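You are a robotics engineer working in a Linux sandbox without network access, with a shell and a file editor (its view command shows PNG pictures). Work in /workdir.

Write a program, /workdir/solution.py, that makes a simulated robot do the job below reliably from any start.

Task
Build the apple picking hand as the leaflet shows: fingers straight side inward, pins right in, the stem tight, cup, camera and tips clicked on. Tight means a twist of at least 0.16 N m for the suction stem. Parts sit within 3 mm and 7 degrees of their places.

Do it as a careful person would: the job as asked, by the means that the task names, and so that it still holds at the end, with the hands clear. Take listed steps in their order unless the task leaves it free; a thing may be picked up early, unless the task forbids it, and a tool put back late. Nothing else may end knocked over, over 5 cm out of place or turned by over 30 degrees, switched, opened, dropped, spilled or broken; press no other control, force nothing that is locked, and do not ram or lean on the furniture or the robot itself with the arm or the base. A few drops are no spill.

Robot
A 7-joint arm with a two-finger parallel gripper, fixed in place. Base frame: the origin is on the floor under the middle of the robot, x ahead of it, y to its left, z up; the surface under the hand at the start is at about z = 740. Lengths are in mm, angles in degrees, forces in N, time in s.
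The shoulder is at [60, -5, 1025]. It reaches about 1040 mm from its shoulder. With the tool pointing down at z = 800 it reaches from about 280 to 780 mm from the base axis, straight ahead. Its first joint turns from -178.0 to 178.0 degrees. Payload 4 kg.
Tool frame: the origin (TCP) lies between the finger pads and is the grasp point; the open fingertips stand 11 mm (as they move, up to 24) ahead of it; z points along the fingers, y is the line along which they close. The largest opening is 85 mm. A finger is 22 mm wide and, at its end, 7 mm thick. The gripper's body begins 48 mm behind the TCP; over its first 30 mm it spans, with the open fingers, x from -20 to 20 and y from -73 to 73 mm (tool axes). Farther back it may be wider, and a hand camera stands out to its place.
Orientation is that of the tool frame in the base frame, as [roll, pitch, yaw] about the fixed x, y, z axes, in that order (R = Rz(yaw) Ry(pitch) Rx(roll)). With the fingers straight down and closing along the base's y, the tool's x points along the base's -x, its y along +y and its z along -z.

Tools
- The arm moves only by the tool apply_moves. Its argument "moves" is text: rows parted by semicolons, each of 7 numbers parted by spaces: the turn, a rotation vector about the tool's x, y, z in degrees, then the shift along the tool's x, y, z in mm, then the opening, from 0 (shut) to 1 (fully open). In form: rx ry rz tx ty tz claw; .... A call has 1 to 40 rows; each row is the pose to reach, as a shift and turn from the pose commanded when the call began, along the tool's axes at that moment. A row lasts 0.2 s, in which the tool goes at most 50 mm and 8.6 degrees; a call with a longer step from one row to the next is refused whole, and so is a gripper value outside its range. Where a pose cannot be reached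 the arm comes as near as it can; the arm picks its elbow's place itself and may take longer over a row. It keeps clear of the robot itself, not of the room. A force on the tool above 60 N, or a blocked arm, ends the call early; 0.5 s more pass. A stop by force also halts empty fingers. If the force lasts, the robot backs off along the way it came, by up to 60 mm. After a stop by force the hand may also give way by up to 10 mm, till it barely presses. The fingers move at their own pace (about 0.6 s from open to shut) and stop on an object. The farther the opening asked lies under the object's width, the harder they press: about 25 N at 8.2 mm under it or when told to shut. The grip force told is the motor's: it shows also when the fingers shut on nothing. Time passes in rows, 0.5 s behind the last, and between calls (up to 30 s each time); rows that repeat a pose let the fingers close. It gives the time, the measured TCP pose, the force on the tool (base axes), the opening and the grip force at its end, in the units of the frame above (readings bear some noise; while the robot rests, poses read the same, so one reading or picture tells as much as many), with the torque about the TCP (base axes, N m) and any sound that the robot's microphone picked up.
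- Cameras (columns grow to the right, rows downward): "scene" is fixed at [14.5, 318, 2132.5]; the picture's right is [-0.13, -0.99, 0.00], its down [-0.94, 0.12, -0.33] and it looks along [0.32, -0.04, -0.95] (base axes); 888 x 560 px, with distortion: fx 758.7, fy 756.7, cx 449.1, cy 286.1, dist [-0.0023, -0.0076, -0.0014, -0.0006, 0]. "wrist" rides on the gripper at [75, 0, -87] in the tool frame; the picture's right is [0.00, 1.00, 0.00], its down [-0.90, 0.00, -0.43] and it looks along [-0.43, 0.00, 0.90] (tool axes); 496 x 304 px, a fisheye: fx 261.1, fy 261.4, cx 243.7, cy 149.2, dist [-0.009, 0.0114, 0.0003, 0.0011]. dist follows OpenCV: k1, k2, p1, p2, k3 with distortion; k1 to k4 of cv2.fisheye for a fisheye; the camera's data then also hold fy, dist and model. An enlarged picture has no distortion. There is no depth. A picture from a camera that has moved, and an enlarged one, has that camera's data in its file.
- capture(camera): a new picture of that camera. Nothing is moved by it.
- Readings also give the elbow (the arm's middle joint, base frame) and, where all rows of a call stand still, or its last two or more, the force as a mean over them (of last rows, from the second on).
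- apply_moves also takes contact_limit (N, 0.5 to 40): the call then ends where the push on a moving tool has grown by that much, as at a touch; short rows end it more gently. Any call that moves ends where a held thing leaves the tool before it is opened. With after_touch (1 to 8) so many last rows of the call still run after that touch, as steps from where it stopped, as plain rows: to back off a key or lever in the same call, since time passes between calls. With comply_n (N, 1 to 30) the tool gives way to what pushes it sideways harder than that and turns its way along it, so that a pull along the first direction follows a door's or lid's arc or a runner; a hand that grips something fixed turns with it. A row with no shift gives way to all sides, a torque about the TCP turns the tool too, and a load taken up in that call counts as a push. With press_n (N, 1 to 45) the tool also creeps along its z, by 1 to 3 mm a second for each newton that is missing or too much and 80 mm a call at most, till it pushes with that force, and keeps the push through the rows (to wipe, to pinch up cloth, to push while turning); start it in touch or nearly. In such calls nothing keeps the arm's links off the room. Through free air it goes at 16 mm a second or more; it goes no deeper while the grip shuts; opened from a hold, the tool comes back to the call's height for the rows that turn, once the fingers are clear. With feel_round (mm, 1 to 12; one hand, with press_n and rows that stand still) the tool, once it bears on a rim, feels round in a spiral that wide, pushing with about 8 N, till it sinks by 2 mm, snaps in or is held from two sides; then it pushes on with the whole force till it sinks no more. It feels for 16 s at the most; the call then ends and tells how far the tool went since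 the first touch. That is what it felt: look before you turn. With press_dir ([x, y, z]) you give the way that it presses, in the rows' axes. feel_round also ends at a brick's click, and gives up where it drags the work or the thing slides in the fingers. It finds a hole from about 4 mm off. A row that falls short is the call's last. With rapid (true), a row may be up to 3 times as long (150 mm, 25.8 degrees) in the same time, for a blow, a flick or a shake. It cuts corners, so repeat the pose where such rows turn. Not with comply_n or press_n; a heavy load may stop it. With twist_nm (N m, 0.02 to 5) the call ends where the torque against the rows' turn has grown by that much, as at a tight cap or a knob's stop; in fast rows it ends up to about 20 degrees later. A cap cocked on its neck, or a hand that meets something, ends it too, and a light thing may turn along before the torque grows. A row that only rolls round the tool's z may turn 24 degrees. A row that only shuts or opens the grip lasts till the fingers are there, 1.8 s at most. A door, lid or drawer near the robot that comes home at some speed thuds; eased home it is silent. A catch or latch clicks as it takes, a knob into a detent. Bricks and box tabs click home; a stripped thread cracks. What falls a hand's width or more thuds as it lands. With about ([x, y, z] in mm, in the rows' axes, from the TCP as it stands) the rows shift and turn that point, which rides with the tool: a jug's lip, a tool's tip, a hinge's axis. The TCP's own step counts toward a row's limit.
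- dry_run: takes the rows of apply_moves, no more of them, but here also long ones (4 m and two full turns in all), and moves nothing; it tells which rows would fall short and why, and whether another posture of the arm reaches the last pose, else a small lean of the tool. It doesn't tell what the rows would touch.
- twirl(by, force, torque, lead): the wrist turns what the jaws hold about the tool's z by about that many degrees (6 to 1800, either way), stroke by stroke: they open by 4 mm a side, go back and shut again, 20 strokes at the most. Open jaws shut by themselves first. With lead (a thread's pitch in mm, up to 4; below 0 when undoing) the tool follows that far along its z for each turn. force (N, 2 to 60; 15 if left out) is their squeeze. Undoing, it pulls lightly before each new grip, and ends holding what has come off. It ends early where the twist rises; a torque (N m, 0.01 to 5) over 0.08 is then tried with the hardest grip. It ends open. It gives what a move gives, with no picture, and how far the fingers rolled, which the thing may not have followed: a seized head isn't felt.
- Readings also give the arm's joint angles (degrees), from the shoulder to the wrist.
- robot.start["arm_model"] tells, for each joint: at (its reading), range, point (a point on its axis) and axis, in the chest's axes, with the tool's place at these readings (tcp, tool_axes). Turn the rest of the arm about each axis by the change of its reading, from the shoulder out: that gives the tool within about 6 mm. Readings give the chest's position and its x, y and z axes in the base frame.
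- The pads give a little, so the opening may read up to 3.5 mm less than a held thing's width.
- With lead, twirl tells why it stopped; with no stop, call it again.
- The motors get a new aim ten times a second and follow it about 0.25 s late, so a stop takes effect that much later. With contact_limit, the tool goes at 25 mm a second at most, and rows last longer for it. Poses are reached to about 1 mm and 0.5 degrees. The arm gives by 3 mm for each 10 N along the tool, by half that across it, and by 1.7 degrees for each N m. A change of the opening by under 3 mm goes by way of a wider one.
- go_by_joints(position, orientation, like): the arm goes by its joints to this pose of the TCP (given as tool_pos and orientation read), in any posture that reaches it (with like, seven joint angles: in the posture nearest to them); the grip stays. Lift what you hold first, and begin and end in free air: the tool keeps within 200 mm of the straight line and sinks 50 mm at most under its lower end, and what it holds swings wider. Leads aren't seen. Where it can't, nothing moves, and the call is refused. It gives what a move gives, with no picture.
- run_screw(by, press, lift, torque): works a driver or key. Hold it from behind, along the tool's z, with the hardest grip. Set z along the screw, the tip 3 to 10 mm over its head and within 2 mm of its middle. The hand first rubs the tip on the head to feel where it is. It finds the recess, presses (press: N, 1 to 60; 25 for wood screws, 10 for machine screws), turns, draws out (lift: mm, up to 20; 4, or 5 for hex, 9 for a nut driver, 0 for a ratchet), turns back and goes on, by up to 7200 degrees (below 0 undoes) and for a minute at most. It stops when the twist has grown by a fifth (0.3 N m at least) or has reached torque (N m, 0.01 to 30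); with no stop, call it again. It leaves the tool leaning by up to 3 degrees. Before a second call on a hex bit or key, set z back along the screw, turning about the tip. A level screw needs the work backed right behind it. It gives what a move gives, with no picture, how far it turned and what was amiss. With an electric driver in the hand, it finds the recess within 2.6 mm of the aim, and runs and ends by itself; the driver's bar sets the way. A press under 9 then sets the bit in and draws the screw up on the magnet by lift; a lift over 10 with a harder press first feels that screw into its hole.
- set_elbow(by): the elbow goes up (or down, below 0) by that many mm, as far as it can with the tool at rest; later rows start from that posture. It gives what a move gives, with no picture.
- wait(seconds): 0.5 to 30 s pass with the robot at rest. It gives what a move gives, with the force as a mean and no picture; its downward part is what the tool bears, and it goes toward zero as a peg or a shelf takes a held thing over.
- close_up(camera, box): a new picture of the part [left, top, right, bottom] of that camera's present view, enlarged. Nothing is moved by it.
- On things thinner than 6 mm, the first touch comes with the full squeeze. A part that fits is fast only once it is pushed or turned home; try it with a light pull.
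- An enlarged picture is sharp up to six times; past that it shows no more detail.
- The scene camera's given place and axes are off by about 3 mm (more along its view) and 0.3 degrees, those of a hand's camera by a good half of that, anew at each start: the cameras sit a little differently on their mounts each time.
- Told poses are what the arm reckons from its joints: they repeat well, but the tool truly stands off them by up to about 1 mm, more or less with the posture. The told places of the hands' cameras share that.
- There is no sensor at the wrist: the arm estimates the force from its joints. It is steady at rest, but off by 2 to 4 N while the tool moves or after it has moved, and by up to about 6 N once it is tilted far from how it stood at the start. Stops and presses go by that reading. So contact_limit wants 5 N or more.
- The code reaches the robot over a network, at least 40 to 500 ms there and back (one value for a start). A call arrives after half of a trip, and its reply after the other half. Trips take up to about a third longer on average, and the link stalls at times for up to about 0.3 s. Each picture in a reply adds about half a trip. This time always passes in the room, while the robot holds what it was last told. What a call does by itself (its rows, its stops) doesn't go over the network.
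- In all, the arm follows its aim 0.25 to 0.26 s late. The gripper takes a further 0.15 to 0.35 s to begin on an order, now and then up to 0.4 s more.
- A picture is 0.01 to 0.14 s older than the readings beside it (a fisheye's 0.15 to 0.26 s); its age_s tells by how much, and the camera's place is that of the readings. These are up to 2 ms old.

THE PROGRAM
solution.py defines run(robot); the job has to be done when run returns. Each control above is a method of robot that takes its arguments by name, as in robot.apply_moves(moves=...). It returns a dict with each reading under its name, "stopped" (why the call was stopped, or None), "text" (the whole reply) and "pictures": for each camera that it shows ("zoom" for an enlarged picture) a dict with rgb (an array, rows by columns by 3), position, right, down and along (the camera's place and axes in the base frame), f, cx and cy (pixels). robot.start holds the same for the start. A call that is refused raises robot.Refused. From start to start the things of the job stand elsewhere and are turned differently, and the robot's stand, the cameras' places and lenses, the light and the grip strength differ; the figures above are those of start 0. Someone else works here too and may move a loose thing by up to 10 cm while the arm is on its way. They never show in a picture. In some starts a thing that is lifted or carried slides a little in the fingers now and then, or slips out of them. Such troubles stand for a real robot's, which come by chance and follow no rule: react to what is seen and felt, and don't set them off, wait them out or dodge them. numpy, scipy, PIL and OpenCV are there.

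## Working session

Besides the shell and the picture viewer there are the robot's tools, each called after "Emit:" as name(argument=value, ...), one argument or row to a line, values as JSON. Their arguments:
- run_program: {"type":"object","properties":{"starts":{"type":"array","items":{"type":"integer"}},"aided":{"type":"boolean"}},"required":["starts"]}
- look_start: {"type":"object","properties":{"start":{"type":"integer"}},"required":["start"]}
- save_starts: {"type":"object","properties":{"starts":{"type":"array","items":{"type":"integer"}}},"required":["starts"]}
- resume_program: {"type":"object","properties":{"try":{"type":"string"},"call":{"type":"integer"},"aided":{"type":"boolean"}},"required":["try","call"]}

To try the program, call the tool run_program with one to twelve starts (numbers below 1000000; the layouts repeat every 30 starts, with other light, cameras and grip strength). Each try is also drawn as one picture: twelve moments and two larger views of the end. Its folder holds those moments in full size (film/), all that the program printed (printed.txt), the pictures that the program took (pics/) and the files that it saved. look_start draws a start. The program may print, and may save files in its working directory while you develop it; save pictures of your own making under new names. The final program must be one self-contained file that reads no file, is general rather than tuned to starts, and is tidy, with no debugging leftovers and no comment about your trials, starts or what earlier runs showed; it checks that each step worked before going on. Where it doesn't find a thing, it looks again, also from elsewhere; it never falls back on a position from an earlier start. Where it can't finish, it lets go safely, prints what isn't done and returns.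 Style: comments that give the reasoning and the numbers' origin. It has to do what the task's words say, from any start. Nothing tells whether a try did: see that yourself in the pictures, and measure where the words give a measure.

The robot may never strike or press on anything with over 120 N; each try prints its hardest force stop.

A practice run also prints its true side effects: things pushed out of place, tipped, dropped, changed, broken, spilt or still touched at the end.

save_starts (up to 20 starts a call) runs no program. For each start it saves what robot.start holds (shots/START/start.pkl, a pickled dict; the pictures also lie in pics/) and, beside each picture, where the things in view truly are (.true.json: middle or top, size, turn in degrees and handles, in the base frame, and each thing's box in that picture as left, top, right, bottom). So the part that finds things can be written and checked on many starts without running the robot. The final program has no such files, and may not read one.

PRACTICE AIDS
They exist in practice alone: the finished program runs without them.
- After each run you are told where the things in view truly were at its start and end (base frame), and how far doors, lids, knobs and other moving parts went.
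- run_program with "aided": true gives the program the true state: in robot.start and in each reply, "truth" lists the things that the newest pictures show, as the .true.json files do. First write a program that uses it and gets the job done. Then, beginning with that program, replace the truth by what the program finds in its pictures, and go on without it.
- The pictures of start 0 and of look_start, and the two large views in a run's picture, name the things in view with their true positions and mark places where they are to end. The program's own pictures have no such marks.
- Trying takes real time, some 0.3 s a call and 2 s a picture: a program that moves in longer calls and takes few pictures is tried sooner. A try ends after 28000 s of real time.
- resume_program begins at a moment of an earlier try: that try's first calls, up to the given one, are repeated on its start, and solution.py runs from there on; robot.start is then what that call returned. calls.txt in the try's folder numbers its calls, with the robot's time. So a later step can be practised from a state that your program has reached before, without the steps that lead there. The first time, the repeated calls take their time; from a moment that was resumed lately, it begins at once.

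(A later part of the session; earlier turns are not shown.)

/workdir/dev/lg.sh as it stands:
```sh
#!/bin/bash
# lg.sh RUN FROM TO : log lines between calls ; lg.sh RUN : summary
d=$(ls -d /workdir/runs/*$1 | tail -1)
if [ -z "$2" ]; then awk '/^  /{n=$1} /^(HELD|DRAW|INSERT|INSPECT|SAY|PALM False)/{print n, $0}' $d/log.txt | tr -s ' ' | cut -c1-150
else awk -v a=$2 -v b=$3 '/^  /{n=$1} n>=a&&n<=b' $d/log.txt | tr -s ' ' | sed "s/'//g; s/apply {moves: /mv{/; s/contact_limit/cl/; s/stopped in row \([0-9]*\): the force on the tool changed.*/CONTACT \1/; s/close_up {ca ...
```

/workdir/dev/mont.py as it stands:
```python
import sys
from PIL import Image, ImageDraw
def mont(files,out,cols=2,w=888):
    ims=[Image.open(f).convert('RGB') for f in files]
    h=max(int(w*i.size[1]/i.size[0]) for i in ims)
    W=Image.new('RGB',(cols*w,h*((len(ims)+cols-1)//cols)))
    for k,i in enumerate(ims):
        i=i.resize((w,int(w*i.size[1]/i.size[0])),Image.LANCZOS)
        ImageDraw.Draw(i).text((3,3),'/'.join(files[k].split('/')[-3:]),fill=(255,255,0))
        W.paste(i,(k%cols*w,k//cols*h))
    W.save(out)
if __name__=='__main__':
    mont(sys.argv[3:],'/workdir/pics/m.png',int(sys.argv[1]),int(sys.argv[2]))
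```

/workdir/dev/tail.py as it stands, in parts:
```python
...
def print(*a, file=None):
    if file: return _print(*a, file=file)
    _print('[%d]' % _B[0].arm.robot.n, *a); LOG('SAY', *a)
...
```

```bash
cd /workdir/dev && ./lg.sh 015_start10 120 215 | cut -c1-230
```

```text
 120 mv{2} t 346.1 [554.1 -89.9 885.1] F [1.0 -0.9 0.3] w 34.4 q [-11 33 -1 92 1 52 9] 
 121 mv{6} t 348.2 [551.0 -89.0 931.6] F [-0.4 -0.9 -1.6] w 34.4 q [-11 30 -1 89 0 59 9] 
 122 pic wrist 144
PALM True [600.05 -89.71 790.77 -0. -0. -0. ] seen 0.33 match 0.92
INSPECT finger [-1.2 0.34] match 0.93
 123 mv{12} t 352.2 [701.3 144.9 907.0] F [0.9 -1.5 -0.8] w 34.4 q [11 56 -5 43 5 82 8] 
 124 mv{2} t 354.1 [701.3 144.8 907.0] F [1.0 -1.6 -0.7] w 60.5 q [11 56 -5 43 5 82 8] 
 125 pic wrist 104
UPDATE rack:0.63 nger:0.97 nger:0.80 tip:0.99 tip:1.00 tip:0.97 | n 19
PLAN finger [705.9 151.2 750.6 2.17 -1.13 -94.94] tilt 2 roll 71 cost 0.0 0.4 open 34.4 hold [ -0. 0. 93.73 0. 180. 0. ] to palm
 126 mv{2} t 357.3 [701.3 144.8 907.0] F [0.5 -1.2 0.1] w 34.4 q [11 56 -5 43 5 82 8] 
 127 mv{13} t 360.7 [701.0 150.0 894.2] F [-0.1 -1.3 0.0] w 34.4 q [ 7 55 -17 48 14 76 65] 
 128 pic wrist 104
UPDATE rack:0.99 nger:0.87 nger:0.83 tip:1.00 lter:0.51L | n 19
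PLAN finger [703.33 153.65 750.89 2.15 1.24 -91.67] tilt 2 roll 75 cost 0.0 0.1 open 34.4 hold [ -0. 0. 93.73 0. 180. 0. ] to palm
 129 mv{2} t 363.5 [702.5 148.1 894.5] F [1.0 -1.4 0.8] w 34.4 q [ 6 56 -19 46 14 78 70] 
 130 mv{11 cl: 9.0} t 366.6 [701.8 150.0 844.4] F [0.7 -1.4 0.6] w 34.4 q [ 6 59 -18 49 14 72 69] 
 131 mv{2} t 368.2 [702.0 150.1 844.8] F [1.1 -2.2 0.6] w 18.4 q [ 6 59 -18 49 14 72 69] 
 132 mv{5} t 370.0 [701.6 149.5 868.8] F [0.0 -1.8 -1.1] w 18.4 q [ 6 58 -18 48 14 75 69] 
PUT finger tilt 0 roll -114 at [623.14 -49.73 884.36] open 34.4 palm
 133 mv{20} t 375.0 [673.5 49.3 993.6] F [0.6 -2.3 -0.8] w 0.0 q [ 4 46 -1 47 1 88 -14] thud stopped in row 20: the held thing left the tool; the commanded pose is now the measured one
SAY Trying again since the arm was stopped: stopped in row 20: the held thing left the tool; the commanded pose is now the measured one.
 134 mv{2} t 376.7 [673.5 49.5 993.8] F [0.4 -1.1 -0.2] w 26.8 q [ 4 46 -1 47 1 88 -14] 
SAY Trying again since the finger slipped out of the fingers.
 135 mv{8} t 379.1 [705.9 194.1 908.8] F [0.4 -1.5 0.5] w 26.8 q [ 16 59 -2 35 2 86 -14] 
 136 mv{2} t 380.9 [705.9 194.0 909.0] F [0.6 -1.4 0.1] w 59.9 q [ 16 59 -2 35 2 86 -14] 
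 137 pic wrist 104
UPDATE rack:0.77 nger:0.91 tip:0.99 tip:1.00 | n 18
PLAN finger [706.2 200.63 750.7 0.27 0.01 -94.85] tilt 6 roll 68 cost 0.0 0.5 open 34.4 hold [ -7.17 0. 93.36 0. 174. 0. ] to palm
 138 mv{2} t 384.0 [705.9 194.0 909.0] F [0.8 -2.0 0.2] w 34.7 q [ 16 59 -2 35 2 86 -14] 
 139 mv{16} t 388.1 [705.1 192.5 893.9] F [0.7 -1.5 0.7] w 34.7 q [ 8 58 -19 43 10 78 65] 
 140 pic wrist 104
UPDATE rack:0.86 nger:0.70 tip:0.98 lter:0.47L | n 18
PLAN finger [706.75 206.3 751.18 2.9 2.52 -95.18] tilt 3 roll 67 cost 0.0 0.2 open 34.4 hold [ -0. 0. 93.73 0. 180. 0. ] to palm
 141 mv{2} t 390.8 [705.7 197.4 894.2] F [-0.4 -0.7 -0.4] w 34.7 q [ 10 59 -17 40 12 81 64] 
 142 mv{11 cl: 9.0} t 393.9 [706.0 200.3 845.1] F [0.5 -1.3 0.6] w 34.7 q [ 10 61 -17 44 12 74 63] 
 143 mv{2} t 395.7 [706.1 200.4 845.5] F [0.4 -1.6 0.8] w 18.0 q [ 10 61 -17 44 12 74 63] 
 144 mv{6} t 397.7 [705.8 199.1 869.2] F [0.5 -1.1 -1.5] w 18.0 q [ 10 60 -17 42 12 77 64] 
PUT finger tilt 0 roll -114 at [623.27 -49.49 884.89] open 34.4 palm
 145 mv{20} t 402.9 [679.9 73.7 996.1] F [0.8 -0.8 0.0] w 17.6 q [ 6 47 -2 43 1 89 -18] 
 146 mv{20} t 407.9 [623.1 -49.9 928.4] F [1.0 -1.6 -0.6] w 17.6 q [ 5 41 20 71 -14 71 -105] 
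 147 pic wrist 144
HELD finger moved [-0.39 0.01 1.75 0.18 -3.79 -0.03] foot [-5.44 -0.23 1.61] match 0.82
PALM True [600.48 -90.37 790.75 -0. -0. -0.01] seen 0.26 match 0.93
PUT finger tilt 3 roll -115 at [624.22 -49.42 886.6 ] open 34.4 palm
 148 mv{2} t 410.5 [624.2 -49.2 919.7] F [0.6 -1.1 0.4] w 17.6 q [ 8 43 21 69 -11 72 -108] 
 149 pic wrist 144
HELD finger moved [ 0.23 -0. 0.11 0.01 0.85 -0.02] foot [ 1.39 -0.01 0.17] match 0.75
PALM True [600.35 -90.14 790.73 -0. -0. -0.04] seen 0.34 match 0.87
PUT finger tilt 2 roll -115 at [624.1 -49.22 886.68] open 34.4 palm
 150 mv{2} t 413.1 [624.1 -49.1 919.4] F [0.1 -1.5 0.2] w 17.6 q [ 7 42 21 70 -12 72 -107] 
 151 mv{3 cl: 9.0} t 414.5 [624.2 -49.1 913.3] F [0.1 -2.0 1.2] w 17.6 q [ 7 43 21 70 -12 71 -107] 
 152 mv{12 cl: 7.0} t 416.2 [623.9 -49.6 911.0] F [-0.4 -3.1 1.8] w 17.6 q [ 7 43 21 70 -12 71 -107] CONTACT 5
 153 mv{8 press_n: 14.0} t 418.7 [624.2 -49.6 889.2] F [-2.0 -3.6 12.3] w 17.6 q [ 7 44 21 72 -12 68 -107] 
 154 mv{2} t 419.9 [624.2 -49.5 889.3] F [-0.3 -3.6 7.8] w 17.6 q [ 7 44 21 72 -12 67 -107] 
INSERT finger 2.52 []
 155 mv{2} t 421.9 [624.2 -49.2 889.4] F [-0.3 -1.6 0.0] w 34.7 q [ 7 44 21 72 -12 67 -107] 
 156 mv{6} t 423.9 [625.3 -47.4 935.4] F [1.1 -1.7 -0.9] w 34.7 q [ 7 42 21 67 -12 74 -107] 
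 157 pic wrist 144
PALM True [600.17 -90.27 790.73 -0. -0. -0.12] seen 0.28 match 0.92
INSPECT finger [-0.45 0.07] match 0.88
 158 mv{3} t 426.2 [625.3 -46.5 959.0] F [0.5 -0.9 -1.0] w 34.7 q [ 6 40 21 67 -13 76 -106] 
 159 mv{2} t 428.0 [625.3 -46.5 959.2] F [1.0 -1.3 -0.6] w 59.9 q [ 6 40 21 67 -13 76 -106] 
 160 pic wrist 104
UPDATE rack:0.69 pin:0.99 tip:0.99 tip:0.97 | n 17
 161 mv{18} t 433.3 [165.5 -280.1 1059.3] F [0.1 -2.0 0.2] w 59.9 q [ -22 -3 46 106 2 76 -117] 
 162 pic scene 75
UPDATE rack:0.74 rack:0.72 pin:0.99 pin:0.96 pin:0.92 tip:0.99 tip:1.00 tip:0.98 lder:0.66 nger:0.96L | n 18
 163 mv{20} t 439.4 [605.2 97.0 908.6] F [0.0 -1.8 -0.6] w 59.9 q [ 19 40 16 76 -11 66 -107] 
 164 mv{1} t 440.5 [605.3 97.0 908.6] F [-0.3 -2.2 -0.3] w 59.9 q [ 19 40 16 76 -11 66 -107] 
 165 pic wrist 104
UPDATE rack:0.91 tip:1.00 tip:0.89 nger:0.94L | n 18
PLAN finger [656.51 87.74 750.2 -72.98 -66.89 64.64] tilt 21 roll -10 cost 2.2 1.0 open 35 hold [ 76.87 8.86 49.71 85.34 -79.93 -54. ] to None
 166 mv{2} t 446.9 [605.3 97.0 908.6] F [-1.1 -2.5 -0.2] w 34.7 q [ 19 40 16 76 -11 66 -107] 
 167 mv{20} t 451.8 [548.8 96.0 814.6] F [-0.3 0.0 0.0] w 34.7 q [ 16 33 3 117 22 9 -35] 
 168 mv{1} t 452.8 [548.4 96.0 814.3] F [-0.2 0.1 0.1] w 34.7 q [ 16 33 3 117 22 9 -35] 
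 169 pic wrist 104
UPDATE tip:1.00 tip:1.00 tip:0.97 nger:0.99L | n 18
PLAN finger [656.55 87.84 750.28 -72.54 -66.49 64.55] tilt 21 roll -10 cost 2.2 0.5 open 35 hold [ 76.87 8.86 49.71 85.34 -79.93 -54. ] to None
 170 mv{2} t 458.8 [548.5 95.9 815.7] F [2.2 -0.8 -0.2] w 34.7 q [ 15 33 2 117 22 10 -35] 
 171 mv{12 cl: 9.0} t 462.1 [566.8 96.1 768.9] F [-0.8 -0.8 0.2] w 34.7 q [ 16 41 5 115 22 4 -35] 
 172 mv{2} t 463.7 [566.9 96.5 768.9] F [-0.7 0.4 -0.4] w 18.4 q [ 17 41 5 115 22 4 -36] 
 173 mv{7} t 465.9 [566.6 96.6 799.2] F [-0.4 -0.7 -2.3] w 18.4 q [ 15 37 2 114 22 9 -34] 
PUT finger tilt 22 roll 94 at [ 519.15 -327.92 770.71] open 35 None
 174 mv{20} t 470.9 [526.7 -314.1 981.6] F [0.7 0.2 0.7] w 18.4 q [-60 44 -34 63 3 79 90] 
 175 mv{9} t 473.6 [519.3 -327.7 810.3] F [0.1 -1.0 0.7] w 18.4 q [-63 57 -32 74 5 59 99] 
 176 pic wrist 144
HELD finger moved [ 0.2 -0.14 -0.01 -0.02 0.48 0.29] foot [ 0.43 0.26 -0.66] match 0.97
PALM False [600.17 -90.27 790.73 -0. -0. -0.12] seen 0.00 match 0.00
PUT finger tilt 21 roll 94 at [ 519.25 -328.04 770.68] open 35 None
 177 mv{2} t 476.0 [519.6 -327.9 801.0] F [-0.9 -0.2 -0.5] w 18.4 q [-63 58 -32 74 6 58 99] 
 178 mv{12 cl: 7.0} t 479.2 [518.9 -328.1 770.9] F [0.7 -1.5 0.0] w 18.4 q [-63 60 -31 75 7 54 100] 
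 179 mv{2} t 480.8 [519.5 -328.7 771.2] F [0.9 0.1 -0.3] w 34.7 q [-62 60 -31 75 7 54 100] 
 180 mv{6} t 482.9 [509.9 -344.0 817.7] F [0.8 -0.7 0.1] w 34.7 q [-64 56 -32 73 6 60 100] 
 181 mv{9} t 485.5 [536.6 -294.4 908.9] F [0.3 -2.4 0.3] w 34.7 q [-44 43 -24 73 17 68 84] 
 182 mv{2} t 487.1 [536.5 -294.7 908.8] F [0.4 -2.1 0.6] w 59.9 q [-44 43 -24 73 17 68 84] 
 183 pic wrist 104
UPDATE lder:0.75 nger:0.94L | n 18
PLAN finger [ 573.6 -256.93 750.77 -37.11 -108.45 104.77] tilt 42 roll -86 cost 1.5 2.5 open 35 hold [-52.12 -8.86 68.89 96.76 101.07 50.75] to palm
 184 mv{2} t 490.0 [536.5 -294.7 908.8] F [1.3 -2.9 0.5] w 34.7 q [-44 43 -24 73 17 68 84] 
 185 mv{20} t 495.0 [516.1 -331.7 856.2] F [0.4 -0.8 1.1] w 34.7 q [-34 44 6 76 -7 60 -11] 
 186 mv{15} t 498.8 [503.2 -352.6 803.7] F [-0.6 0.6 -0.1] w 34.7 q [-57 62 2 65 -40 78 -45] 
 187 pic wrist 104
UPDATE rack:0.86 pin:1.00 pin:0.93 nger:0.93L | n 18
PLAN finger [ 574.96 -255.15 750.7 -35.44 -108.74 103.75] tilt 42 roll -86 cost 1.5 2.1 open 35 hold [-52.12 -8.86 68.89 96.76 101.07 50.75] to palm
 188 mv{2} t 501.4 [505.7 -352.1 802.4] F [0.1 0.2 0.1] w 34.7 q [-56 63 3 63 -40 80 -47] 
 189 mv{11 cl: 9.0} t 504.4 [523.4 -322.7 766.2] F [-1.2 -0.3 1.3] w 34.7 q [-54 65 2 67 -42 74 -45] 
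 190 mv{2} t 506.0 [523.3 -323.0 766.5] F [-0.7 -0.6 1.1] w 20.3 q [-54 65 2 67 -42 74 -45] 
 191 mv{6} t 508.0 [523.3 -322.8 796.3] F [0.3 -0.3 -1.0] w 20.3 q [-54 62 2 67 -41 76 -47] 
PUT finger tilt 50 roll 46 at [ 606.98 -140.58 874.93] open 27 palm
 192 mv{20} t 513.6 [570.9 -240.4 956.4] F [-0.7 -2.0 -0.3] w 0.0 q [-24 38 2 68 -2 74 -22] thud stopped in row 20: the held thing left the tool; the commanded pose is now the measured one
SAY Trying again since the arm was stopped: stopped in row 20: the held thing left the tool; the commanded pose is now the measured one.
 193 mv{2} t 515.4 [570.8 -240.5 956.4] F [0.2 -2.1 -0.5] w 26.8 q [-24 38 2 68 -2 74 -22] 
SAY Trying again since the finger slipped out of the fingers.
 194 mv{2} t 516.6 [570.4 -240.9 959.0] F [0.0 -1.2 -1.1] w 26.8 q [-24 38 3 68 -2 74 -22] 
 195 mv{2} t 518.2 [570.4 -240.8 959.1] F [-0.6 -1.9 -0.8] w 59.9 q [-24 38 3 68 -2 74 -22] 
 196 pic wrist 104
UPDATE rack:0.92 pin:0.99 pin:0.99 nger:0.99L | n 18
 197 mv{6} t 521.2 [596.4 -261.4 908.3] F [0.1 -1.0 1.7] w 59.9 q [-25 45 3 64 -2 71 -22] 
 198 pic wrist 104
UPDATE rack:0.93 pin:0.99 pin:1.00 pin:0.96 nger:0.97L | n 18
PLAN finger [ 564.29 -218.73 750.38 -40.89 103.2 -99.93] tilt 1 roll -14 cost 1.5 0.1 open 35 hold [-78.17 -8.86 18.21 66.67 73.2 73.2 ] to None
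 199 mv{2} t 527.4 [596.5 -261.3 908.6] F [1.0 -2.1 1.1] w 34.7 q [-25 45 3 64 -2 71 -22] 
 200 mv{8} t 529.9 [618.7 -277.7 816.2] F [-0.5 -1.8 1.5] w 34.7 q [-27 56 1 60 -2 65 -13] 
 201 pic wrist 104
UPDATE pin:1.00 pin:0.98 nger:0.97L | n 18
PLAN finger [ 564.41 -219.28 750.46 -41.08 102.82 -100.39] tilt 1 roll -14 cost 1.5 0.0 open 35 hold [-78.17 -8.86 18.21 66.67 73.2 73.2 ] to None
 202 mv{2} t 535.6 [618.8 -278.3 817.2] F [1.1 -1.7 -0.1] w 34.7 q [-27 56 1 60 -2 65 -13] 
 203 mv{12 cl: 9.0} t 538.9 [618.1 -277.7 766.9] F [0.5 -1.0 1.0] w 34.7 q [-27 59 1 62 -2 60 -13] 
 204 mv{2} t 540.5 [618.2 -277.7 767.2] F [0.8 -1.8 1.3] w 18.7 q [-27 59 1 62 -2 60 -13] 
 205 mv{6} t 542.5 [618.3 -277.8 797.3] F [-0.3 -2.1 -0.6] w 0.0 q [-26 57 1 61 -2 63 -13] 
PUT finger tilt 2 roll -86 at [ 504.12 -335.4 768.56] open 35 None
 206 mv{16} t 543.6 [618.4 -278.0 797.4] F [1.3 -1.6 0.4] w 0.0 q [-26 57 1 61 -2 63 -13] stopped in row 1: the held thing left the tool; the commanded pose is now the measured one
SAY Trying again since the arm was stopped: stopped in row 1: the held thing left the tool; the commanded pose is now the measured one.
 207 mv{2} t 545.3 [618.5 -277.8 797.2] F [-0.1 -1.2 0.2] w 26.8 q [-26 57 1 61 -2 63 -13] 
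SAY Trying again since the finger slipped out of the fingers.
 208 mv{8} t 547.7 [618.7 -277.6 959.2] F [0.9 -1.7 -0.4] w 26.8 q [-26 48 2 49 -2 83 -13] 
 209 mv{2} t 549.3 [618.7 -277.5 959.0] F [0.2 -1.6 -0.3] w 59.9 q [-26 48 2 49 -2 83 -13] 
 210 pic wrist 104
UPDATE rack:0.92 pin:0.88 pin:1.00 pin:0.98 lder:0.71 nger:0.97L | n 18
 211 mv{5} t 552.1 [598.2 -257.8 908.8] F [1.3 -1.6 -0.1] w 59.9 q [-25 45 2 64 -1 71 -13] 
 212 pic wrist 104
UPDATE rack:0.89 pin:0.96 pin:0.99 lder:0.82 nger:0.97L | n 18
PLAN finger [ 572.28 -212.03 750.23 -35.45 107.64 -105.36] tilt 1 roll -21 cost 1.5 0.1 open 35 hold [-78.17 -8.86 18.21 66.67 73.2 73.2 ] to None
 213 mv{2} t 558.4 [598.2 -257.9 908.7] F [0.3 -1.1 -0.5] w 34.7 q [-25 45 2 64 -1 71 -13] 
 214 mv{8} t 560.8 [618.5 -277.6 816.7] F [0.1 -1.5 0.3] w 34.7 q [-25 56 4 60 -4 66 -19] 
 215 pic wrist 104
UPDATE pin:0.96 pin:0.93 nger:0.97L | n 18
PLAN finger [ 571.95 -213.34 751.05 -35.92 107.92 -105.36] tilt 1 roll -21 cost 1.5 0.0 open 35 hold [-78.17 -8.86 18.21 66.67 73.2 73.2 ] to None
```

```bash
cd /workdir/dev && ls ../runs/015_start9/ | tr '\n' ' ' | cut -c1-1500; ./lg.sh 015_start9 245 293 | grep -E "UPDATE|PLAN|SAY|pic" | cut -c1-200; python3 mont.py 3 496 ../runs/015_start9/v217_look.jpg ../runs/015_start9/v228_look.jpg ../runs/015_start9/v231_look.jpg
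```

```text
calls.txt film film.png log.txt pics printed.txt rec.pkl solution.py v005_look.jpg v008_look.jpg v010_look.jpg v013_look.jpg v019_held.jpg v027_insp.jpg v030_look.jpg v033_look.jpg v039_held.jpg v047_insp.jpg v058_insp.jpg v061_look.jpg v064_look.jpg v070_held.jpg v078_insp.jpg v080_look.jpg v084_look.jpg v090_held.jpg v099_insp.jpg v102_look.jpg v105_look.jpg v112_held.jpg v114_held.jpg v123_insp.jpg v126_look.jpg v129_look.jpg v135_held.jpg v144_insp.jpg v147_look.jpg v151_look.jpg v158_held.jpg v166_insp.jpg v169_look.jpg v173_look.jpg v180_held.jpg v189_insp.jpg v192_look.jpg v195_look.jpg v203_held.jpg v211_insp.jpg v214_look.jpg v217_look.jpg v228_look.jpg v231_look.jpg v241_held.jpg v249_insp.jpg v252_look.jpg v256_look.jpg v260_look.jpg v262_look.jpg v264_look.jpg v267_look.jpg v271_look.jpg v274_look.jpg v276_look.jpg v278_look.jpg v280_look.jpg v283_look.jpg v286_look.jpg v289_look.jpg v292_look.jpg 
 249 pic wrist 144
 252 pic wrist 104
UPDATE rack:0.77 tip:1.00 lder:0.72 pin:0.56L | n 18
 256 pic wrist 104
UPDATE rack:0.76 tip:0.93 tip:0.98 pin:0.54L | n 18
 260 pic wrist 104
UPDATE rack:0.76 tip:1.00 lder:0.74 pin:0.56L | n 18
 262 pic wrist 104
UPDATE rack:0.74 tip:1.00 lder:0.76 pin:0.62L | n 18
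 264 pic scene 14
UPDATE rack:0.91 rack:0.74 tip:1.00 tip:1.00 tip:0.94 lder:0.59 pin:0.62L | n 18
 267 pic scene 14
UPDATE rack:0.91 rack:0.74 tip:1.00 tip:1.00 tip:0.94 lder:0.62 pin:0.62L | n 18
 271 pic wrist 104
UPDATE tip:0.95 tip:1.00 | n 18
 274 pic wrist 104
UPDATE rack:0.70 tip:0.98 tip:0.97 lder:0.83 pin:0.70L | n 18
 276 pic wrist 104
UPDATE tip:0.88 pin:0.60L | n 18
 278 pic wrist 104
UPDATE rack:0.89 tip:0.97 lder:0.85 pin:0.60L | n 18
 280 pic wrist 104
UPDATE rack:0.98 tip:0.98 tip:0.98 | n 18
 283 pic wrist 104
UPDATE | n 18
 286 pic wrist 104
UPDATE | n 18
 289 pic wrist 104
UPDATE | n 18
 292 pic wrist 104
UPDATE | n 18
SAY Gave up since no pin was found. Not done: pin finger tip
SAY calls 293 sim 697.5 real 522
```

View /workdir/pics/m.png

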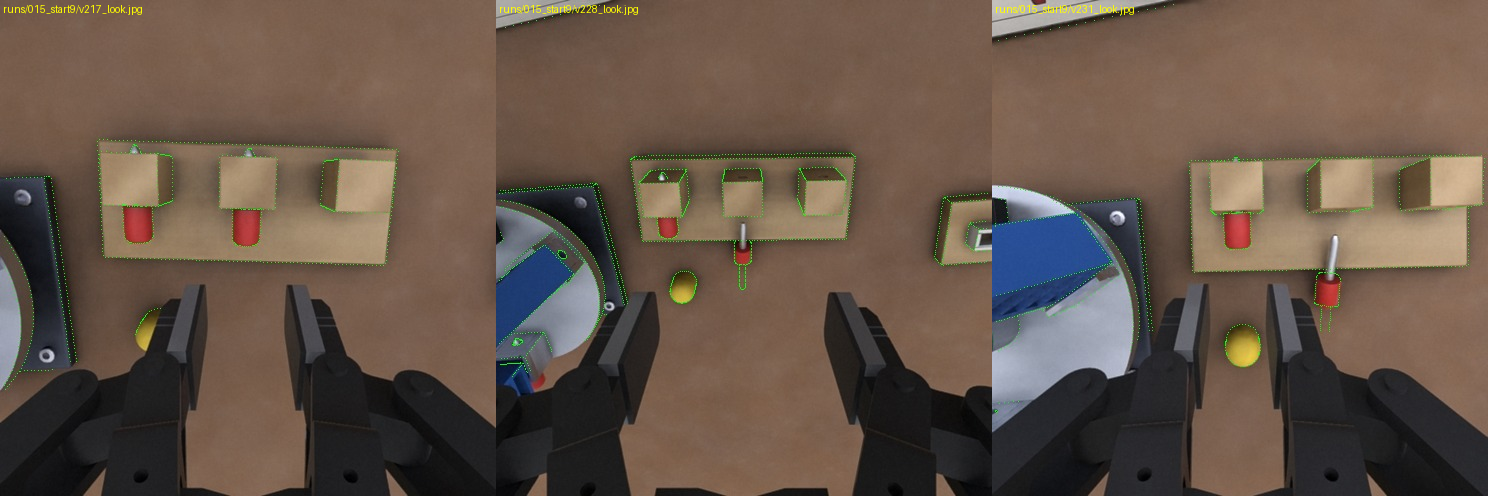

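```bash
cd /workdir/dev && cat src/30_vision.py; cat tail.py
```

```text
# --------------------------------------------------------------------------------------
# Seeing. Colour tells where to look for a thing; its pose comes from laying its shape's
# edges on the picture's edges, since the cameras give no depth.
# --------------------------------------------------------------------------------------
EDGE_FLOOR = 3.5        # grey levels per pixel: a weaker edge is lost in the pictures' grain
LIKELY = 0.35           # a match this good is kept clear of and worth a closer look
SURE = 0.6              # a match this good is the thing


def colour_masks(rgb):
    """Where each of the kit's colours shows. The brown table is the yardstick for light and cast."""
    smooth = cv2.GaussianBlur(rgb, (0, 0), 0.8).astype(np.float32) / 255
    hue, sat, val = cv2.split(cv2.cvtColor(smooth, cv2.COLOR_RGB2HSV))
    brown = (hue > 5) & (hue < 40) & (sat > 0.2) & (sat < 0.55) & (val > 0.15)
    table_sat, table_val = (np.median(c[brown] if brown.any() else c) for c in (sat, val))
    colourless = ((hue > 170) & (hue < 330)) | (sat < 0.2) | (val < 0.3 * table_val)
    return {'yellow': (hue > 40) & (hue < 68) & (sat > 0.55) & (val > 0.1),
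            'green': (hue > 118) & (hue < 175) & (sat > 0.4) & (val > 0.05),
            'blue': (hue > 200) & (hue < 240) & (sat > 0.5) & (val > 0.12),
            'red': ((hue > 335) | (hue < 6)) & (sat > 0.52) & (val > 0.12),
            'orange': (hue > 8) & (hue < 32) & (sat > table_sat + 0.17) & (val > 0.2),
            'brown': ((hue < 50) | (hue > 330)) & (sat > 0.1),
            'grey': sat < 0.22,
            'pale': (sat < 0.22) & (val > 0.75 * table_val),
            'dark': (val < 0.75 * table_val) & colourless & (sat < 0.55)}


def blobs(mask, bridge=5):
    """The patches of a mask as convex polygons, the largest first; gaps under bridge pixels don't part them."""
    mask = cv2.morphologyEx(mask.astype(np.uint8), cv2.MORPH_OPEN, np.ones((3, 3), np.uint8))
    _, labels = cv2.connectedComponents(cv2.dilate(mask, np.ones((bridge, bridge), np.uint8)))
    groups = collections.defaultdict(list)
    for contour in cv2.findContours(mask, cv2.RETR_EXTERNAL, cv2.CHAIN_APPROX_SIMPLE)[0]:
        groups[labels[contour[0, 0, 1], contour[0, 0, 0]]].append(contour)
    hulls = [cv2.convexHull(np.vstack(group))[:, 0].astype(np.float32) for group in groups.values()]
    return sorted((hull for hull in hulls if cv2.contourArea(hull) > 8), key=cv2.contourArea, reverse=True)


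def centroid(polygon):
    moments = cv2.moments(polygon)
    return np.float32([moments['m10'], moments['m01']]) / np.float32(moments['m00'] + 1e-9)


class View:
    """An enlarged picture, which has no distortion, and the pose of its camera."""

    def __init__(self, picture, pose, screens):
        self.rgb, self.pose = np.asarray(picture['rgb'], np.uint8), pose
        self.screens = screens          # the robot's own bodies, which hide things
        self.focal, self.centre = picture['f'], np.array([picture['cx'], picture['cy']])
        self.size = np.array(self.rgb.shape[1::-1])
        self.smooth = cv2.GaussianBlur(self.rgb.astype(np.float32), (0, 0), 0.9)
        self.masks = colour_masks(self.rgb)
        # The edges' directions as doubled angles, so that light-to-dark and dark-to-light agree,
        # while grain averages out to nothing. Strong edges count no more than plain ones.
        gx, gy = (cv2.Sobel(self.smooth, -1, *order, scale=0.125) for order in ((1, 0), (0, 1)))
        doubled = np.dstack([(gx * gx - gy * gy).sum(axis=2), 2 * (gx * gy).sum(axis=2)])
        strength = (gx * gx + gy * gy).sum(axis=2, keepdims=True) + (1.5 * EDGE_FLOOR) ** 2
        self.grain = cv2.GaussianBlur(doubled / strength, (0, 0), 1.2)

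    @property
    def eye(self):
        return self.pose[:3, 3]

    def project(self, points):
        local = (points - self.eye) @ self.pose[:3, :3]
        return self.centre + self.focal * local[..., :2] / np.maximum(local[..., 2:], 1.0)

    def cast(self, pixel, height):
        """The point at that height which shows at this pixel."""
        ray = self.pose[:3, :3] @ np.append((pixel - self.centre) / self.focal, 1)
        return self.eye + ray * (height - self.eye[2]) / min(ray[2], -0.05)

    def scale(self, point):
        """Pixels per mm at this point."""
        return self.focal / np.linalg.norm(point - self.eye)

    def frames(self, pixels):
        return ((pixels > 3) & (pixels < self.size - 4)).all(axis=-1)

    def read(self, image, pixels):
        column, row = np.moveaxis(np.clip(pixels + 0.5, 0, self.size - 1).astype(int), -1, 0)
        return image[row, column]

    def hull(self, points):
        """The convex polygon of pixels that these points span, or None if they are behind the camera."""
        points = points[(points - self.eye) @ self.pose[:3, 2] > 15]
        return cv2.convexHull(self.project(points).astype(np.float32))[:, 0] if len(points) else None

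    def cover(self, bodies, grow=3):
        """The pixels that these bodies take up when grown by so many mm."""
        canvas = np.zeros(self.rgb.shape[:2], np.uint8)
        for points in (place(body.pose, solid) for body in bodies for solid in body.shape.solids):
            hull = self.hull(points)
            if hull is not None:
                hull = np.round(hull).astype(np.int32)
                cv2.fillConvexPoly(canvas, hull, 1)
                cv2.polylines(canvas, [hull], True, 1, 1 + int(2 * grow * self.scale(points.mean(axis=0))))
        return canvas > 0

    def lay_on(self, blob, corners, pose):
        """Shift a pose over the table till these corners of it show centred on the blob.

        Gives the share by which the two then overlap, and the new pose.
        """
        centre = place(pose, corners).mean(axis=0)
        target = self.cast(centroid(blob), centre[2])
        pose = shift(target - centre) @ pose
        hull = self.hull(place(pose, corners))
        if hull is not None:
            pose = shift(target - self.cast(centroid(hull), centre[2])) @ pose
        return self.overlap(blob, place(pose, corners)), pose

    def overlap(self, blob, points):
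        hull = self.hull(points)
        if hull is None or len(hull) < 3:
            return 0.0
        shared = cv2.intersectConvexConvex(hull, blob)[0]
        return shared / (cv2.contourArea(blob) + cv2.contourArea(hull) - shared)

    def edges(self, body, others, most=900):
        return Edges(self, body, others, most)

    def sweep(self, shape, poses, offsets, others, colour=None):
        """Of all these poses with all these offsets, the one whose edges the picture shows best."""
        best, best_score = poses[0], -np.inf
        for pose in poses:
            edges = self.edges(Body(shape, pose), others, most=200)
            pixels = self.project(edges.points + offsets[:, None])
            nx, ny = edges.normals.T
            doubled = np.c_[nx * nx - ny * ny, 2 * nx * ny]
            votes = (self.read(self.grain, pixels) * doubled).sum(axis=2)
            if colour:
                votes += 0.5 * edges.bounds(self.masks[colour], pixels)
            scores = (votes * self.frames(pixels)).sum(axis=1) / (len(edges.points) + 10)
            if scores.max() > best_score:
                best, best_score = shift(offsets[scores.argmax()]) @ pose, scores.max()
        return best

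    def fit(self, body, others, play, axes=None, start=None, swell=0.01):
        """The pose that lays the body's edges on the picture's.

        play is how far it may be from its present pose: three shifts and three turns in the
        frame axes (if left out, the base's axes through its middle). The search begins at start.
        swell is by how many pixels blur may grow or shrink the outline, which in a small thing
        would else pass for a change of distance.
        """
        axes = shift(body.middle) if axes is None else axes
        pose = body.pose if start is None else start
        # Neighbouring edge points err alike, so the play is made to weigh as much as four.
        stiffness = 4 / np.square([*play, swell])
        for reach in (max(5, round(1.6 * self.scale(body.middle))), 4, 3, 2, 2):
            edges = self.edges(Body(body.shape, pose), others)
            if len(edges.points) < 12:
                break
            gaps, found = edges.gaps(reach)
            arms = edges.points - axes[:3, 3]
            motions = [*axes[:3, :3].T, *(np.radians(np.cross(axis, arms)) for axis in axes[:3, :3].T),
                       edges.outward / self.scale(body.middle)]
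            slopes = np.stack([((self.project(edges.points + 0.01 * motion) - edges.pixels)
                                * edges.normals).sum(axis=1) / 0.01 for motion in motions], axis=1)
            moved = inverse(axes) @ pose @ inverse(body.pose) @ axes
            so_far, step = np.r_[moved[:3, 3], turn_of(moved), 0], np.zeros(7)
            for _ in range(10):
                misses = (gaps - slopes @ step) / max(reach / 4, 0.5)
                weighted = slopes.T * found * np.where(edges.painted, 1, 0.3) / (1 + misses ** 2)
                step = np.linalg.solve(weighted @ slopes + np.diag(stiffness),
                                       weighted @ gaps - stiffness * so_far)
            pose = axes @ shift(step[:3]) @ turn(step[3:6]) @ inverse(axes) @ pose
        return pose

    def match(self, body, others, colour=None):
        """From 0 to 1, how well the picture bears the body out: by its edges and its colour."""
        edges = self.edges(body, others)
        if len(edges.points) < 12:
            return 0.0
        gaps, found = edges.gaps(3)
        support = np.mean(found & (np.abs(gaps) < max(1.2, 0.4 * self.scale(body.middle))))
        if colour is None or edges.border.sum() < 8:
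            return support
        return np.sqrt(support * edges.bounds(self.masks[colour], edges.pixels)[edges.border].mean())


class Edges:
    """The points on a body's edges that a view should show, past the robot and the other bodies."""

    def __init__(self, view, body, others, most):
        shape, self.view, self.body = body.shape, view, body
        pick, outward = shape.outline(place(inverse(body.pose), view.eye), most)
        points = place(body.pose, shape.points[pick])
        seen = view.frames(view.project(points))
        for other in (*view.screens, *others):
            if seen.any():
                seen[seen] = ~other.hides(points[seen], view.eye, grow=-0.3)
        self.share_seen = (seen & shape.painted[pick]).sum() / max(shape.painted[pick].sum(), 1)
        pick, self.points = pick[seen], points[seen]
        self.outward, self.painted = outward[seen] @ body.pose[:3, :3].T, shape.painted[pick]
        self.pixels = view.project(self.points)
        ahead = view.project(place(body.pose, shape.points[pick] + 0.1 * shape.tangents[pick]))
        self.along = unit(ahead - self.pixels)
        self.normals = self.along[:, ::-1] * (1, -1)

    def step_out(self):
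        """A step that gets clear of an edge's blur, and of the shading at a round rim."""
        return self.outward * max(2.5 / self.view.scale(self.body.middle), 1.5)

    def border(self):
        """Which points lie on the border of the body's coloured patch."""
        outside = ~self.body.hides(self.beyond(self.points + self.step_out), self.view.eye, grow=0)
        return self.painted & self.outward.any(axis=1) & outside

    def beyond(self, points):
        return points + unit(points - self.view.eye) * 2 * self.body.shape.radius

    def bounds(self, mask, pixels):
        """Whether each border point, if it showed at pixels, has the mask inside it and not outside."""
        step = self.view.project(self.points + self.step_out) - self.pixels
        return self.border & self.view.read(mask, pixels - step) & ~self.view.read(mask, pixels + step)

    def gaps(self, reach):
        """How many pixels along its normal each point is from an edge, and whether there is one."""
        ticks = np.arange(-reach - 1, reach + 1.01, 0.5)
        line = self.pixels[:, None] + ticks[:, None] * self.normals[:, None]
        profile = sum(cv2.remap(self.view.smooth, (line + aside * self.along[:, None]).astype(np.float32),
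                                None, cv2.INTER_CUBIC, borderMode=cv2.BORDER_REPLICATE)
                      for aside in (-1.5, 0, 1.5)) / 3
        slope = np.linalg.norm(profile[:, 2:] - profile[:, :-2], axis=2)
        before, here, after, ticks = slope[:, :-2], slope[:, 1:-1], slope[:, 2:], ticks[2:-2]
        peaks = (here > before) & (here >= after) & (here > EDGE_FLOOR)
        merit = peaks * np.minimum(here, 25) * np.exp(-0.5 * (ticks / reach) ** 2)
        at = np.arange(len(merit)), merit.argmax(axis=1)
        bend = np.minimum(before[at] - 2 * here[at] + after[at], -1e-3)
        return ticks[at[1]] + np.clip(0.25 * (before[at] - after[at]) / bend, -0.5, 0.5), peaks[at]


# ---- dev harness ----
import pickle as _pk, time as _time, traceback as _tb
np.set_printoptions(suppress=True, linewidth=200, precision=2)
def _pv(T): return np.r_[T[:3,3], turn_of(T)].round(2)
_B = []; _MAX = 450
def LOG(*a):
    with open('log.txt', 'a') as f: print(*a, file=f)
def _bare(r):
    d = dict(r); d['pictures'] = {c: {a: b for a, b in p.items() if a != 'rgb'} for c, p in (r.get('pictures') or {}).items()}
    return d
_K = {k.name: k for k in (*PARTS, PALM, LEAFLET, HOLDER, FINGER_RACK, PIN_RACK)}
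def _snap(b):
    w = b.world
    def ix(t): return next((n for n, o in enumerate(w.things) if o is t), None)
    def sx(k, seat): return next((n for n, o in enumerate(k.seats) if o is seat), None)
    return dict(things=[(t.kind.name, t.pose, t.height, ix(t.host), sx(t.kind, t.seat), t.score, t.scale) for t in w.things],
                w={a: getattr(w, a) for a in ('table', 'vacated', 'anchor')}, err=b.scene_error,
                arm={a: getattr(b.arm, a) for a in ('mount', 'aim', 'opening', 'tare', 'pose', 'width', 'joints', 'elbow', 'force')},
                kind=b.kind and b.kind.name, grasp=b.grasp and tuple(b.grasp), goal=b.goal and b.kind and sx(b.kind, b.goal.seat))
def _restore(b, d):
    w = b.world; w.__dict__.update(d['w']); b.arm.__dict__.update(d['arm']); b.scene_error = d['err']
    w.things = [Thing(_K[t[0]], t[1], t[2]) for t in d['things']]
    for t, (_, _, _, host, seat, t.score, t.scale) in zip(w.things, d['things']):
        t.host = None if host is None else w.things[host]; t.seat = None if seat is None else t.kind.seats[seat]
    b.kind = d['kind'] and _K[d['kind']]; b.grasp = d['grasp'] and Grasp(*d['grasp'])
    if b.grasp and d['goal'] is not None: b.goal = b.planner.seat_berth(b.kind, b.kind.seats[d['goal']])
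class _Rec:
    def __init__(s, robot):
        s._r = robot; s.start = robot.start; s.Refused = robot.Refused; s.n = 0; s.t = 0
        s.f = None if type(robot).__name__ == 'Replay' else open('rec.pkl', 'wb')
        s.dump(('start', {}, _bare(robot.start)))
    def dump(s, x):
        if s.f: _pk.dump(x, s.f); s.f.flush()
    def __getattr__(s, name):
        def call(**k):
            s.n += 1
            if s.n > _MAX: raise SystemError('too many calls')
            try: r = getattr(s._r, name)(**k)
            except s.Refused as e:
                s.dump((name, k, str(e))); LOG(s.n, 'REFUSED', name, e); raise
            s.dump((name, {a: b for a, b in k.items() if a != 'moves'}, _bare(r), _snap(_B[0]) if name == 'close_up' else None))
            if 'time_s' not in r:
                LOG(' ', s.n, name, k); return r
            s.t = r['time_s']
            kk = {a: (b.count(';') + 1 if a == 'moves' else b) for a, b in k.items() if a not in ('press_dir', 'position', 'orientation', 'like')}
            LOG(' ', s.n, name[:5], kk, 't', r['time_s'], r['tool_pos'], 'F', r['ft_force'], 'w', r['grip_width'], 'q', np.round(r['joint angles']).astype(int), r.get('heard') or '', r.get('fingers rolled') or '', r['stopped'] or '')
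            return r
        return call
def _draw(view, bodies, name):
    im = view.rgb.copy(); sc = view.screens
    for b in bodies:
        view.screens = [s for s in sc if s is not b]
        e = view.edges(b, [o for o in bodies if o is not b], 2000); p = np.round(e.pixels).astype(int)
        im[p[:, 1], p[:, 0]] = (0, 255, 0) if getattr(b, 'score', 1) >= SURE else (255, 0, 255)
    view.screens = sc
    cv2.imwrite('v%03d_%s.jpg' % (_B[0].arm.robot.n, name), im[..., ::-1], [cv2.IMWRITE_JPEG_QUALITY, 92])
_LOGF = 'log.txt'
def _wrap(cls, name, after):
    f = getattr(cls, name)
    def g(self, *a, **k):
        pre = getattr(self, 'grasp', None)
        r = f(self, *a, **k); after(self, r, pre, *a); return r
    setattr(cls, name, g)
_wrap(Builder, '__init__', lambda s, r, p, *a: _B.insert(0, s))
def _upd(s, r, p, view):
    LOG('UPDATE', ' '.join('%s:%.2f%s' % (t.kind.name[-4:], t.score, '' if t.upright or t.host else 'L') for t in s.things if t.view is view), '| n', len(s.things)); _draw(view, s.things, 'look')
_wrap(World, 'update', _upd)
_wrap(World, 'sight_palm', lambda s, r, p, v: LOG('PALM', r, _pv(s.palm.pose), 'seen %.2f match %.2f' % (v.edges(s.palm, s.besides(s.palm)).share_seen, v.match(s.palm, s.besides(s.palm)))))
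_ref = World.refine
def _refine(s, view, thing, others, reach=10, **k):
    r = _ref(s, view, thing, others, reach, **k)
    if reach > 30: LOG('DRAW', _pv(inverse(thing.pose) @ r.pose)[[0, 1, 5]], '%.2f' % r.score)
    return r
World.refine = _refine
_wrap(Arm, 'calibrate_camera', lambda s, r, p: LOG('CALIB', r, _pv(s.mount)))
_wrap(Arm, 'hand_view', lambda s, r, p, *a: setattr(s, 'last_view', r))
def _tl(T): return 'tilt %d roll %d' % (angle_between(T[:3, 2], -Z), roll_of(T))
_wrap(Planner, 'plan', lambda s, r, p, part: LOG('PLAN', part.kind.name, _pv(r.part.pose), _tl(r.visit.tool), 'cost %.1f %.1f' % (r.grasp.cost, r.visit.cost), 'open', r.visit.opening, 'hold', _pv(r.grasp.hold), 'to', r.goal.host and r.goal.host.kind.name))
def _held(s, r, p, view):
    pads = shift(Z * (fingertip(p.width) - 8))
    LOG('HELD', s.kind.name, 'moved', _pv(inverse(pads) @ s.grasp.hold @ inverse(p.hold) @ pads), 'foot', (s.grasp.hold - p.hold)[:3, 3], 'match %.2f' % view.match(r, []))
_wrap(Builder, 'sight_held', _held)
def _put(s, r, p, kind, grasp, goal):
    LOG('PUT', kind.name, _tl(r.tool), 'at', _pv(r.tool)[:3], 'open', r.opening, r.berth.host and r.berth.host.kind.name)
    v = s.arm.last_view
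    if len(v.screens) > 1 and not hasattr(v, 'drawn'): v.drawn = 1; _draw(v, s.world.things + v.screens[1:], 'held')
_wrap(Planner, 'put', _put)
_wrap(Builder, 'insert', lambda s, r, p, v: LOG('INSERT', s.kind.name, np.round(r, 2), s.arm.sounds))
_insp = Builder.inspect
def _inspect(s, part, *a, **k):
    r = None
    try: r = _insp(s, part, *a, **k); return r
    finally:
        v = s.arm.last_view
        LOG('INSPECT', part.kind.name, r and np.round(r, 2), 'match %.2f' % v.match(part, s.world.besides(part))); _draw(v, s.world.besides(part) + [part], 'insp')
Builder.inspect = _inspect
_print = print
def print(*a, file=None):
    if file: return _print(*a, file=file)
    _print('[%d]' % _B[0].arm.robot.n, *a); LOG('SAY', *a)
_run = run
def run(robot):
    t = _time.time(); r = _Rec(robot)
    try: _run(r)
    except Exception: LOG(_tb.format_exc()); raise
    print('calls', r.n, 'sim', r.t, 'real', round(_time.time() - t))
```

```bash
cd /workdir/dev && ./lg.sh 015_start10 | grep -E "HELD|SAY|DRAW" | cut -c1-140; echo; for s in 1 2 4 7 9 11 12 13 14; do echo "== $s"; ./lg.sh 015_start$s | grep -E "HELD" | awk '{gsub(/[\[\]]/," "); print}' | python3 -c "
import sys,re
for l in sys.stdin:
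    n=[float(x) for x in re.findall(r'-?\d+\.?\d*',l)]
    m=n[1:7]
    if max(abs(m[0]),abs(m[2]))>1.2 or abs(m[4])>2.5 or n[-1]<0.7: print(' '.join(l.split()))
"; done
```

```text
19 HELD air filter moved [-0.06 0.05 -0.02 0.28 0.06 0. ] foot [-0.03 -0.07 -0.02] match 0.80
40 HELD suction stem moved [-0.44 -0.01 -0.25 -0.04 -0.86 0.01] foot [-0.63 0. -0.25] match 0.91
71 HELD suction cup moved [ 0.1 -0.02 0.03 0.34 -0.06 -0.01] foot [ 0.07 -0.22 0.03] match 0.89
91 HELD camera moved [-0.13 0.01 -0.04 0.24 0.36 -0.03] foot [ 0.01 -0.08 -0.05] match 0.92
112 HELD finger moved [-0.06 -0.02 0.22 0.52 -2.71 -0.33] foot [-3.66 -0.7 0.11] match 0.81
114 HELD finger moved [ 0.02 0.02 0. 0. 0.1 -0.15] foot [0.15 0.02 0.01] match 0.78
133 SAY Trying again, since the arm was stopped: stopped in row 20: the held thing left the tool; the commanded pose is now the measured one
134 SAY Trying again, since the finger slipped out of the fingers.
147 HELD finger moved [-0.39 0.01 1.75 0.18 -3.79 -0.03] foot [-5.44 -0.23 1.61] match 0.82
149 HELD finger moved [ 0.23 -0. 0.11 0.01 0.85 -0.02] foot [ 1.39 -0.01 0.17] match 0.75
176 HELD finger moved [ 0.2 -0.14 -0.01 -0.02 0.48 0.29] foot [ 0.43 0.26 -0.66] match 0.97
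192 SAY Trying again, since the arm was stopped: stopped in row 20: the held thing left the tool; the commanded pose is now the measured one
193 SAY Trying again, since the finger slipped out of the fingers.
206 SAY Trying again, since the arm was stopped: stopped in row 1: the held thing left the tool; the commanded pose is now the measured one.
207 SAY Trying again, since the finger slipped out of the fingers.
221 HELD finger moved [-0.05 0.32 -0.02 0.24 0.18 0.66] foot [ 0.06 -0.59 0.19] match 0.73
239 HELD finger moved [-0.09 -0.07 -0.04 0.34 -0.14 -0.65] foot [-0.32 0.21 -0.22] match 0.69
260 DRAW [-0.47 0.28 -0.07] 0.88
263 HELD pin moved [-0.03 -0. 0.02 -0.01 0.35 0.02] foot [ 0.06 0.01 -0.25] match 0.71
282 DRAW [-0.16 0.26 -0.05] 0.89
286 HELD pin moved [ 0.06 0.01 -0. -0.03 -0.06 0.09] foot [0.04 0.09 0.04] match 0.54
305 DRAW [-1.54 -0.59 -0.57] 0.90
309 HELD pin moved [-0.15 -0.05 -0.07 0.09 -1.12 0.23] foot [-0.45 -0.24 -0.9 ] match 0.58
350 HELD finger tip moved [-0.1 -0. -0.06 0.02 0.46 0.03] foot [-0.01 -0.01 -0.04] match 1.00
370 HELD finger tip moved [-0.04 0.02 -0.02 0.03 0.69 -0.01] foot [ 0.09 0.02 -0.03] match 0.93
390 HELD finger tip moved [1.27 0.08 5.39 0.01 2.71 0.01] foot [1.81 0.08 5.38] match 0.75
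392 HELD finger tip moved [ 0. 0.03 0.01 -0.03 0.07 0.01] foot [0.02 0.04 0.01] match 0.76
400 SAY The hand is built.
402 SAY calls 402 sim 939.9 real 696

== 1
205 HELD pin moved 0.24 -0.04 0.11 0.01 0.04 -0.03 foot 0.26 -0.06 0.07 match 0.60
== 2
113 HELD finger moved -0.38 0.06 1.18 0.42 -3.32 0.26 foot -4.75 -0.53 0.63 match 0.72
182 HELD finger moved 1.86 0.01 1.29 0. -1.02 0.05 foot 0.53 0.02 1.47 match 0.78
207 HELD pin moved 0.22 -0.01 0.08 0.02 -0.01 -0.05 foot 0.22 -0.05 0.09 match 0.40
230 HELD pin moved -0.55 -0.01 -0.17 0.01 0.35 -0.03 foot -0.46 -0.04 -0.43 match 0.36
255 HELD pin moved -0.59 0.07 -0.15 -0.05 1.1 0.21 foot -0.4 0.26 -1.08 match 0.51
296 HELD finger tip moved -0.58 0.03 -0.37 0.11 4.52 -0.01 foot 0.3 0.01 -0.37 match 0.85
== 4
159 HELD finger moved 0.4 0.02 0.69 0.19 -3.04 -0.15 foot -3.6 -0.25 0.98 match 0.72
161 HELD finger moved 0.2 0. 0.07 0.06 0.73 0.02 foot 1.16 -0.08 0.02 match 0.67
208 HELD pin moved 0.08 -0.05 0.05 0.04 0.53 -0.11 foot 0.21 -0.14 -0.34 match 0.67
231 HELD pin moved -0.57 -0. -0.16 0.02 1.22 -0.11 foot -0.44 -0.1 -1.18 match 0.65
== 7
184 HELD pin moved -0.02 -0.02 -0.02 0.03 0.27 -0.05 foot 0.07 -0.07 -0.21 match 0.60
== 9
90 HELD camera moved 0.05 -0.02 0.03 0.01 -0.2 0.01 foot -0.05 -0.03 0.03 match 0.30
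203 HELD pin moved -0.42 -0.04 -0.13 0.01 0.36 -0.02 foot -0.32 -0.06 -0.4 match 0.60
241 HELD pin moved 0.01 0.03 0.02 -0.03 0.13 0.05 foot 0.05 0.08 -0.08 match 0.56
== 11
157 HELD finger moved -0.6 -0.11 -0.29 -0.36 -0.31 0.1 foot -1.01 0.37 -0.29 match 0.69
202 HELD pin moved 0.21 -0.04 0.07 0.03 -0.18 -0.09 foot 0.16 -0.11 0.21 match 0.54
225 HELD pin moved 0.04 0. 0.01 -0.04 -0.11 0.09 foot 0.01 0.08 0.09 match 0.67
== 12
222 HELD pin moved 0.42 -0.01 0.16 0.02 -0.19 -0.05 foot 0.37 -0.06 0.3 match 0.60
245 HELD pin moved 0.03 -0.04 0.04 0.01 0.13 -0.1 foot 0.05 -0.12 -0.07 match 0.59
316 HELD finger tip moved -0.22 0.01 0.66 -0.08 5.49 0.01 foot 0.86 0.02 0.64 match 1.00
== 13
220 HELD pin moved -0. 0.02 0.01 -0.05 -0.2 0.07 foot -0.08 0.09 0.14 match 0.57
243 HELD pin moved 0.08 -0.02 0.03 0.03 -0.44 -0.17 foot 0.02 -0.16 0.4 match 0.63
267 HELD pin moved 0.04 0.02 0.04 -0.03 0.14 0.16 foot 0.05 0.16 -0.08 match 0.65
== 14
112 HELD finger moved -0.33 0.16 -3.12 1.49 -4.13 0.8 foot -5.72 -1.93 -3.88 match 0.78
180 HELD finger moved 1.57 -0.05 -2.7 -0.3 -1.77 0.14 foot -0.68 0.38 -2.07 match 0.89
205 HELD pin moved -0.2 0.02 -0.09 0.01 -0.02 -0.02 foot -0.21 0.01 -0.08 match 0.48
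```

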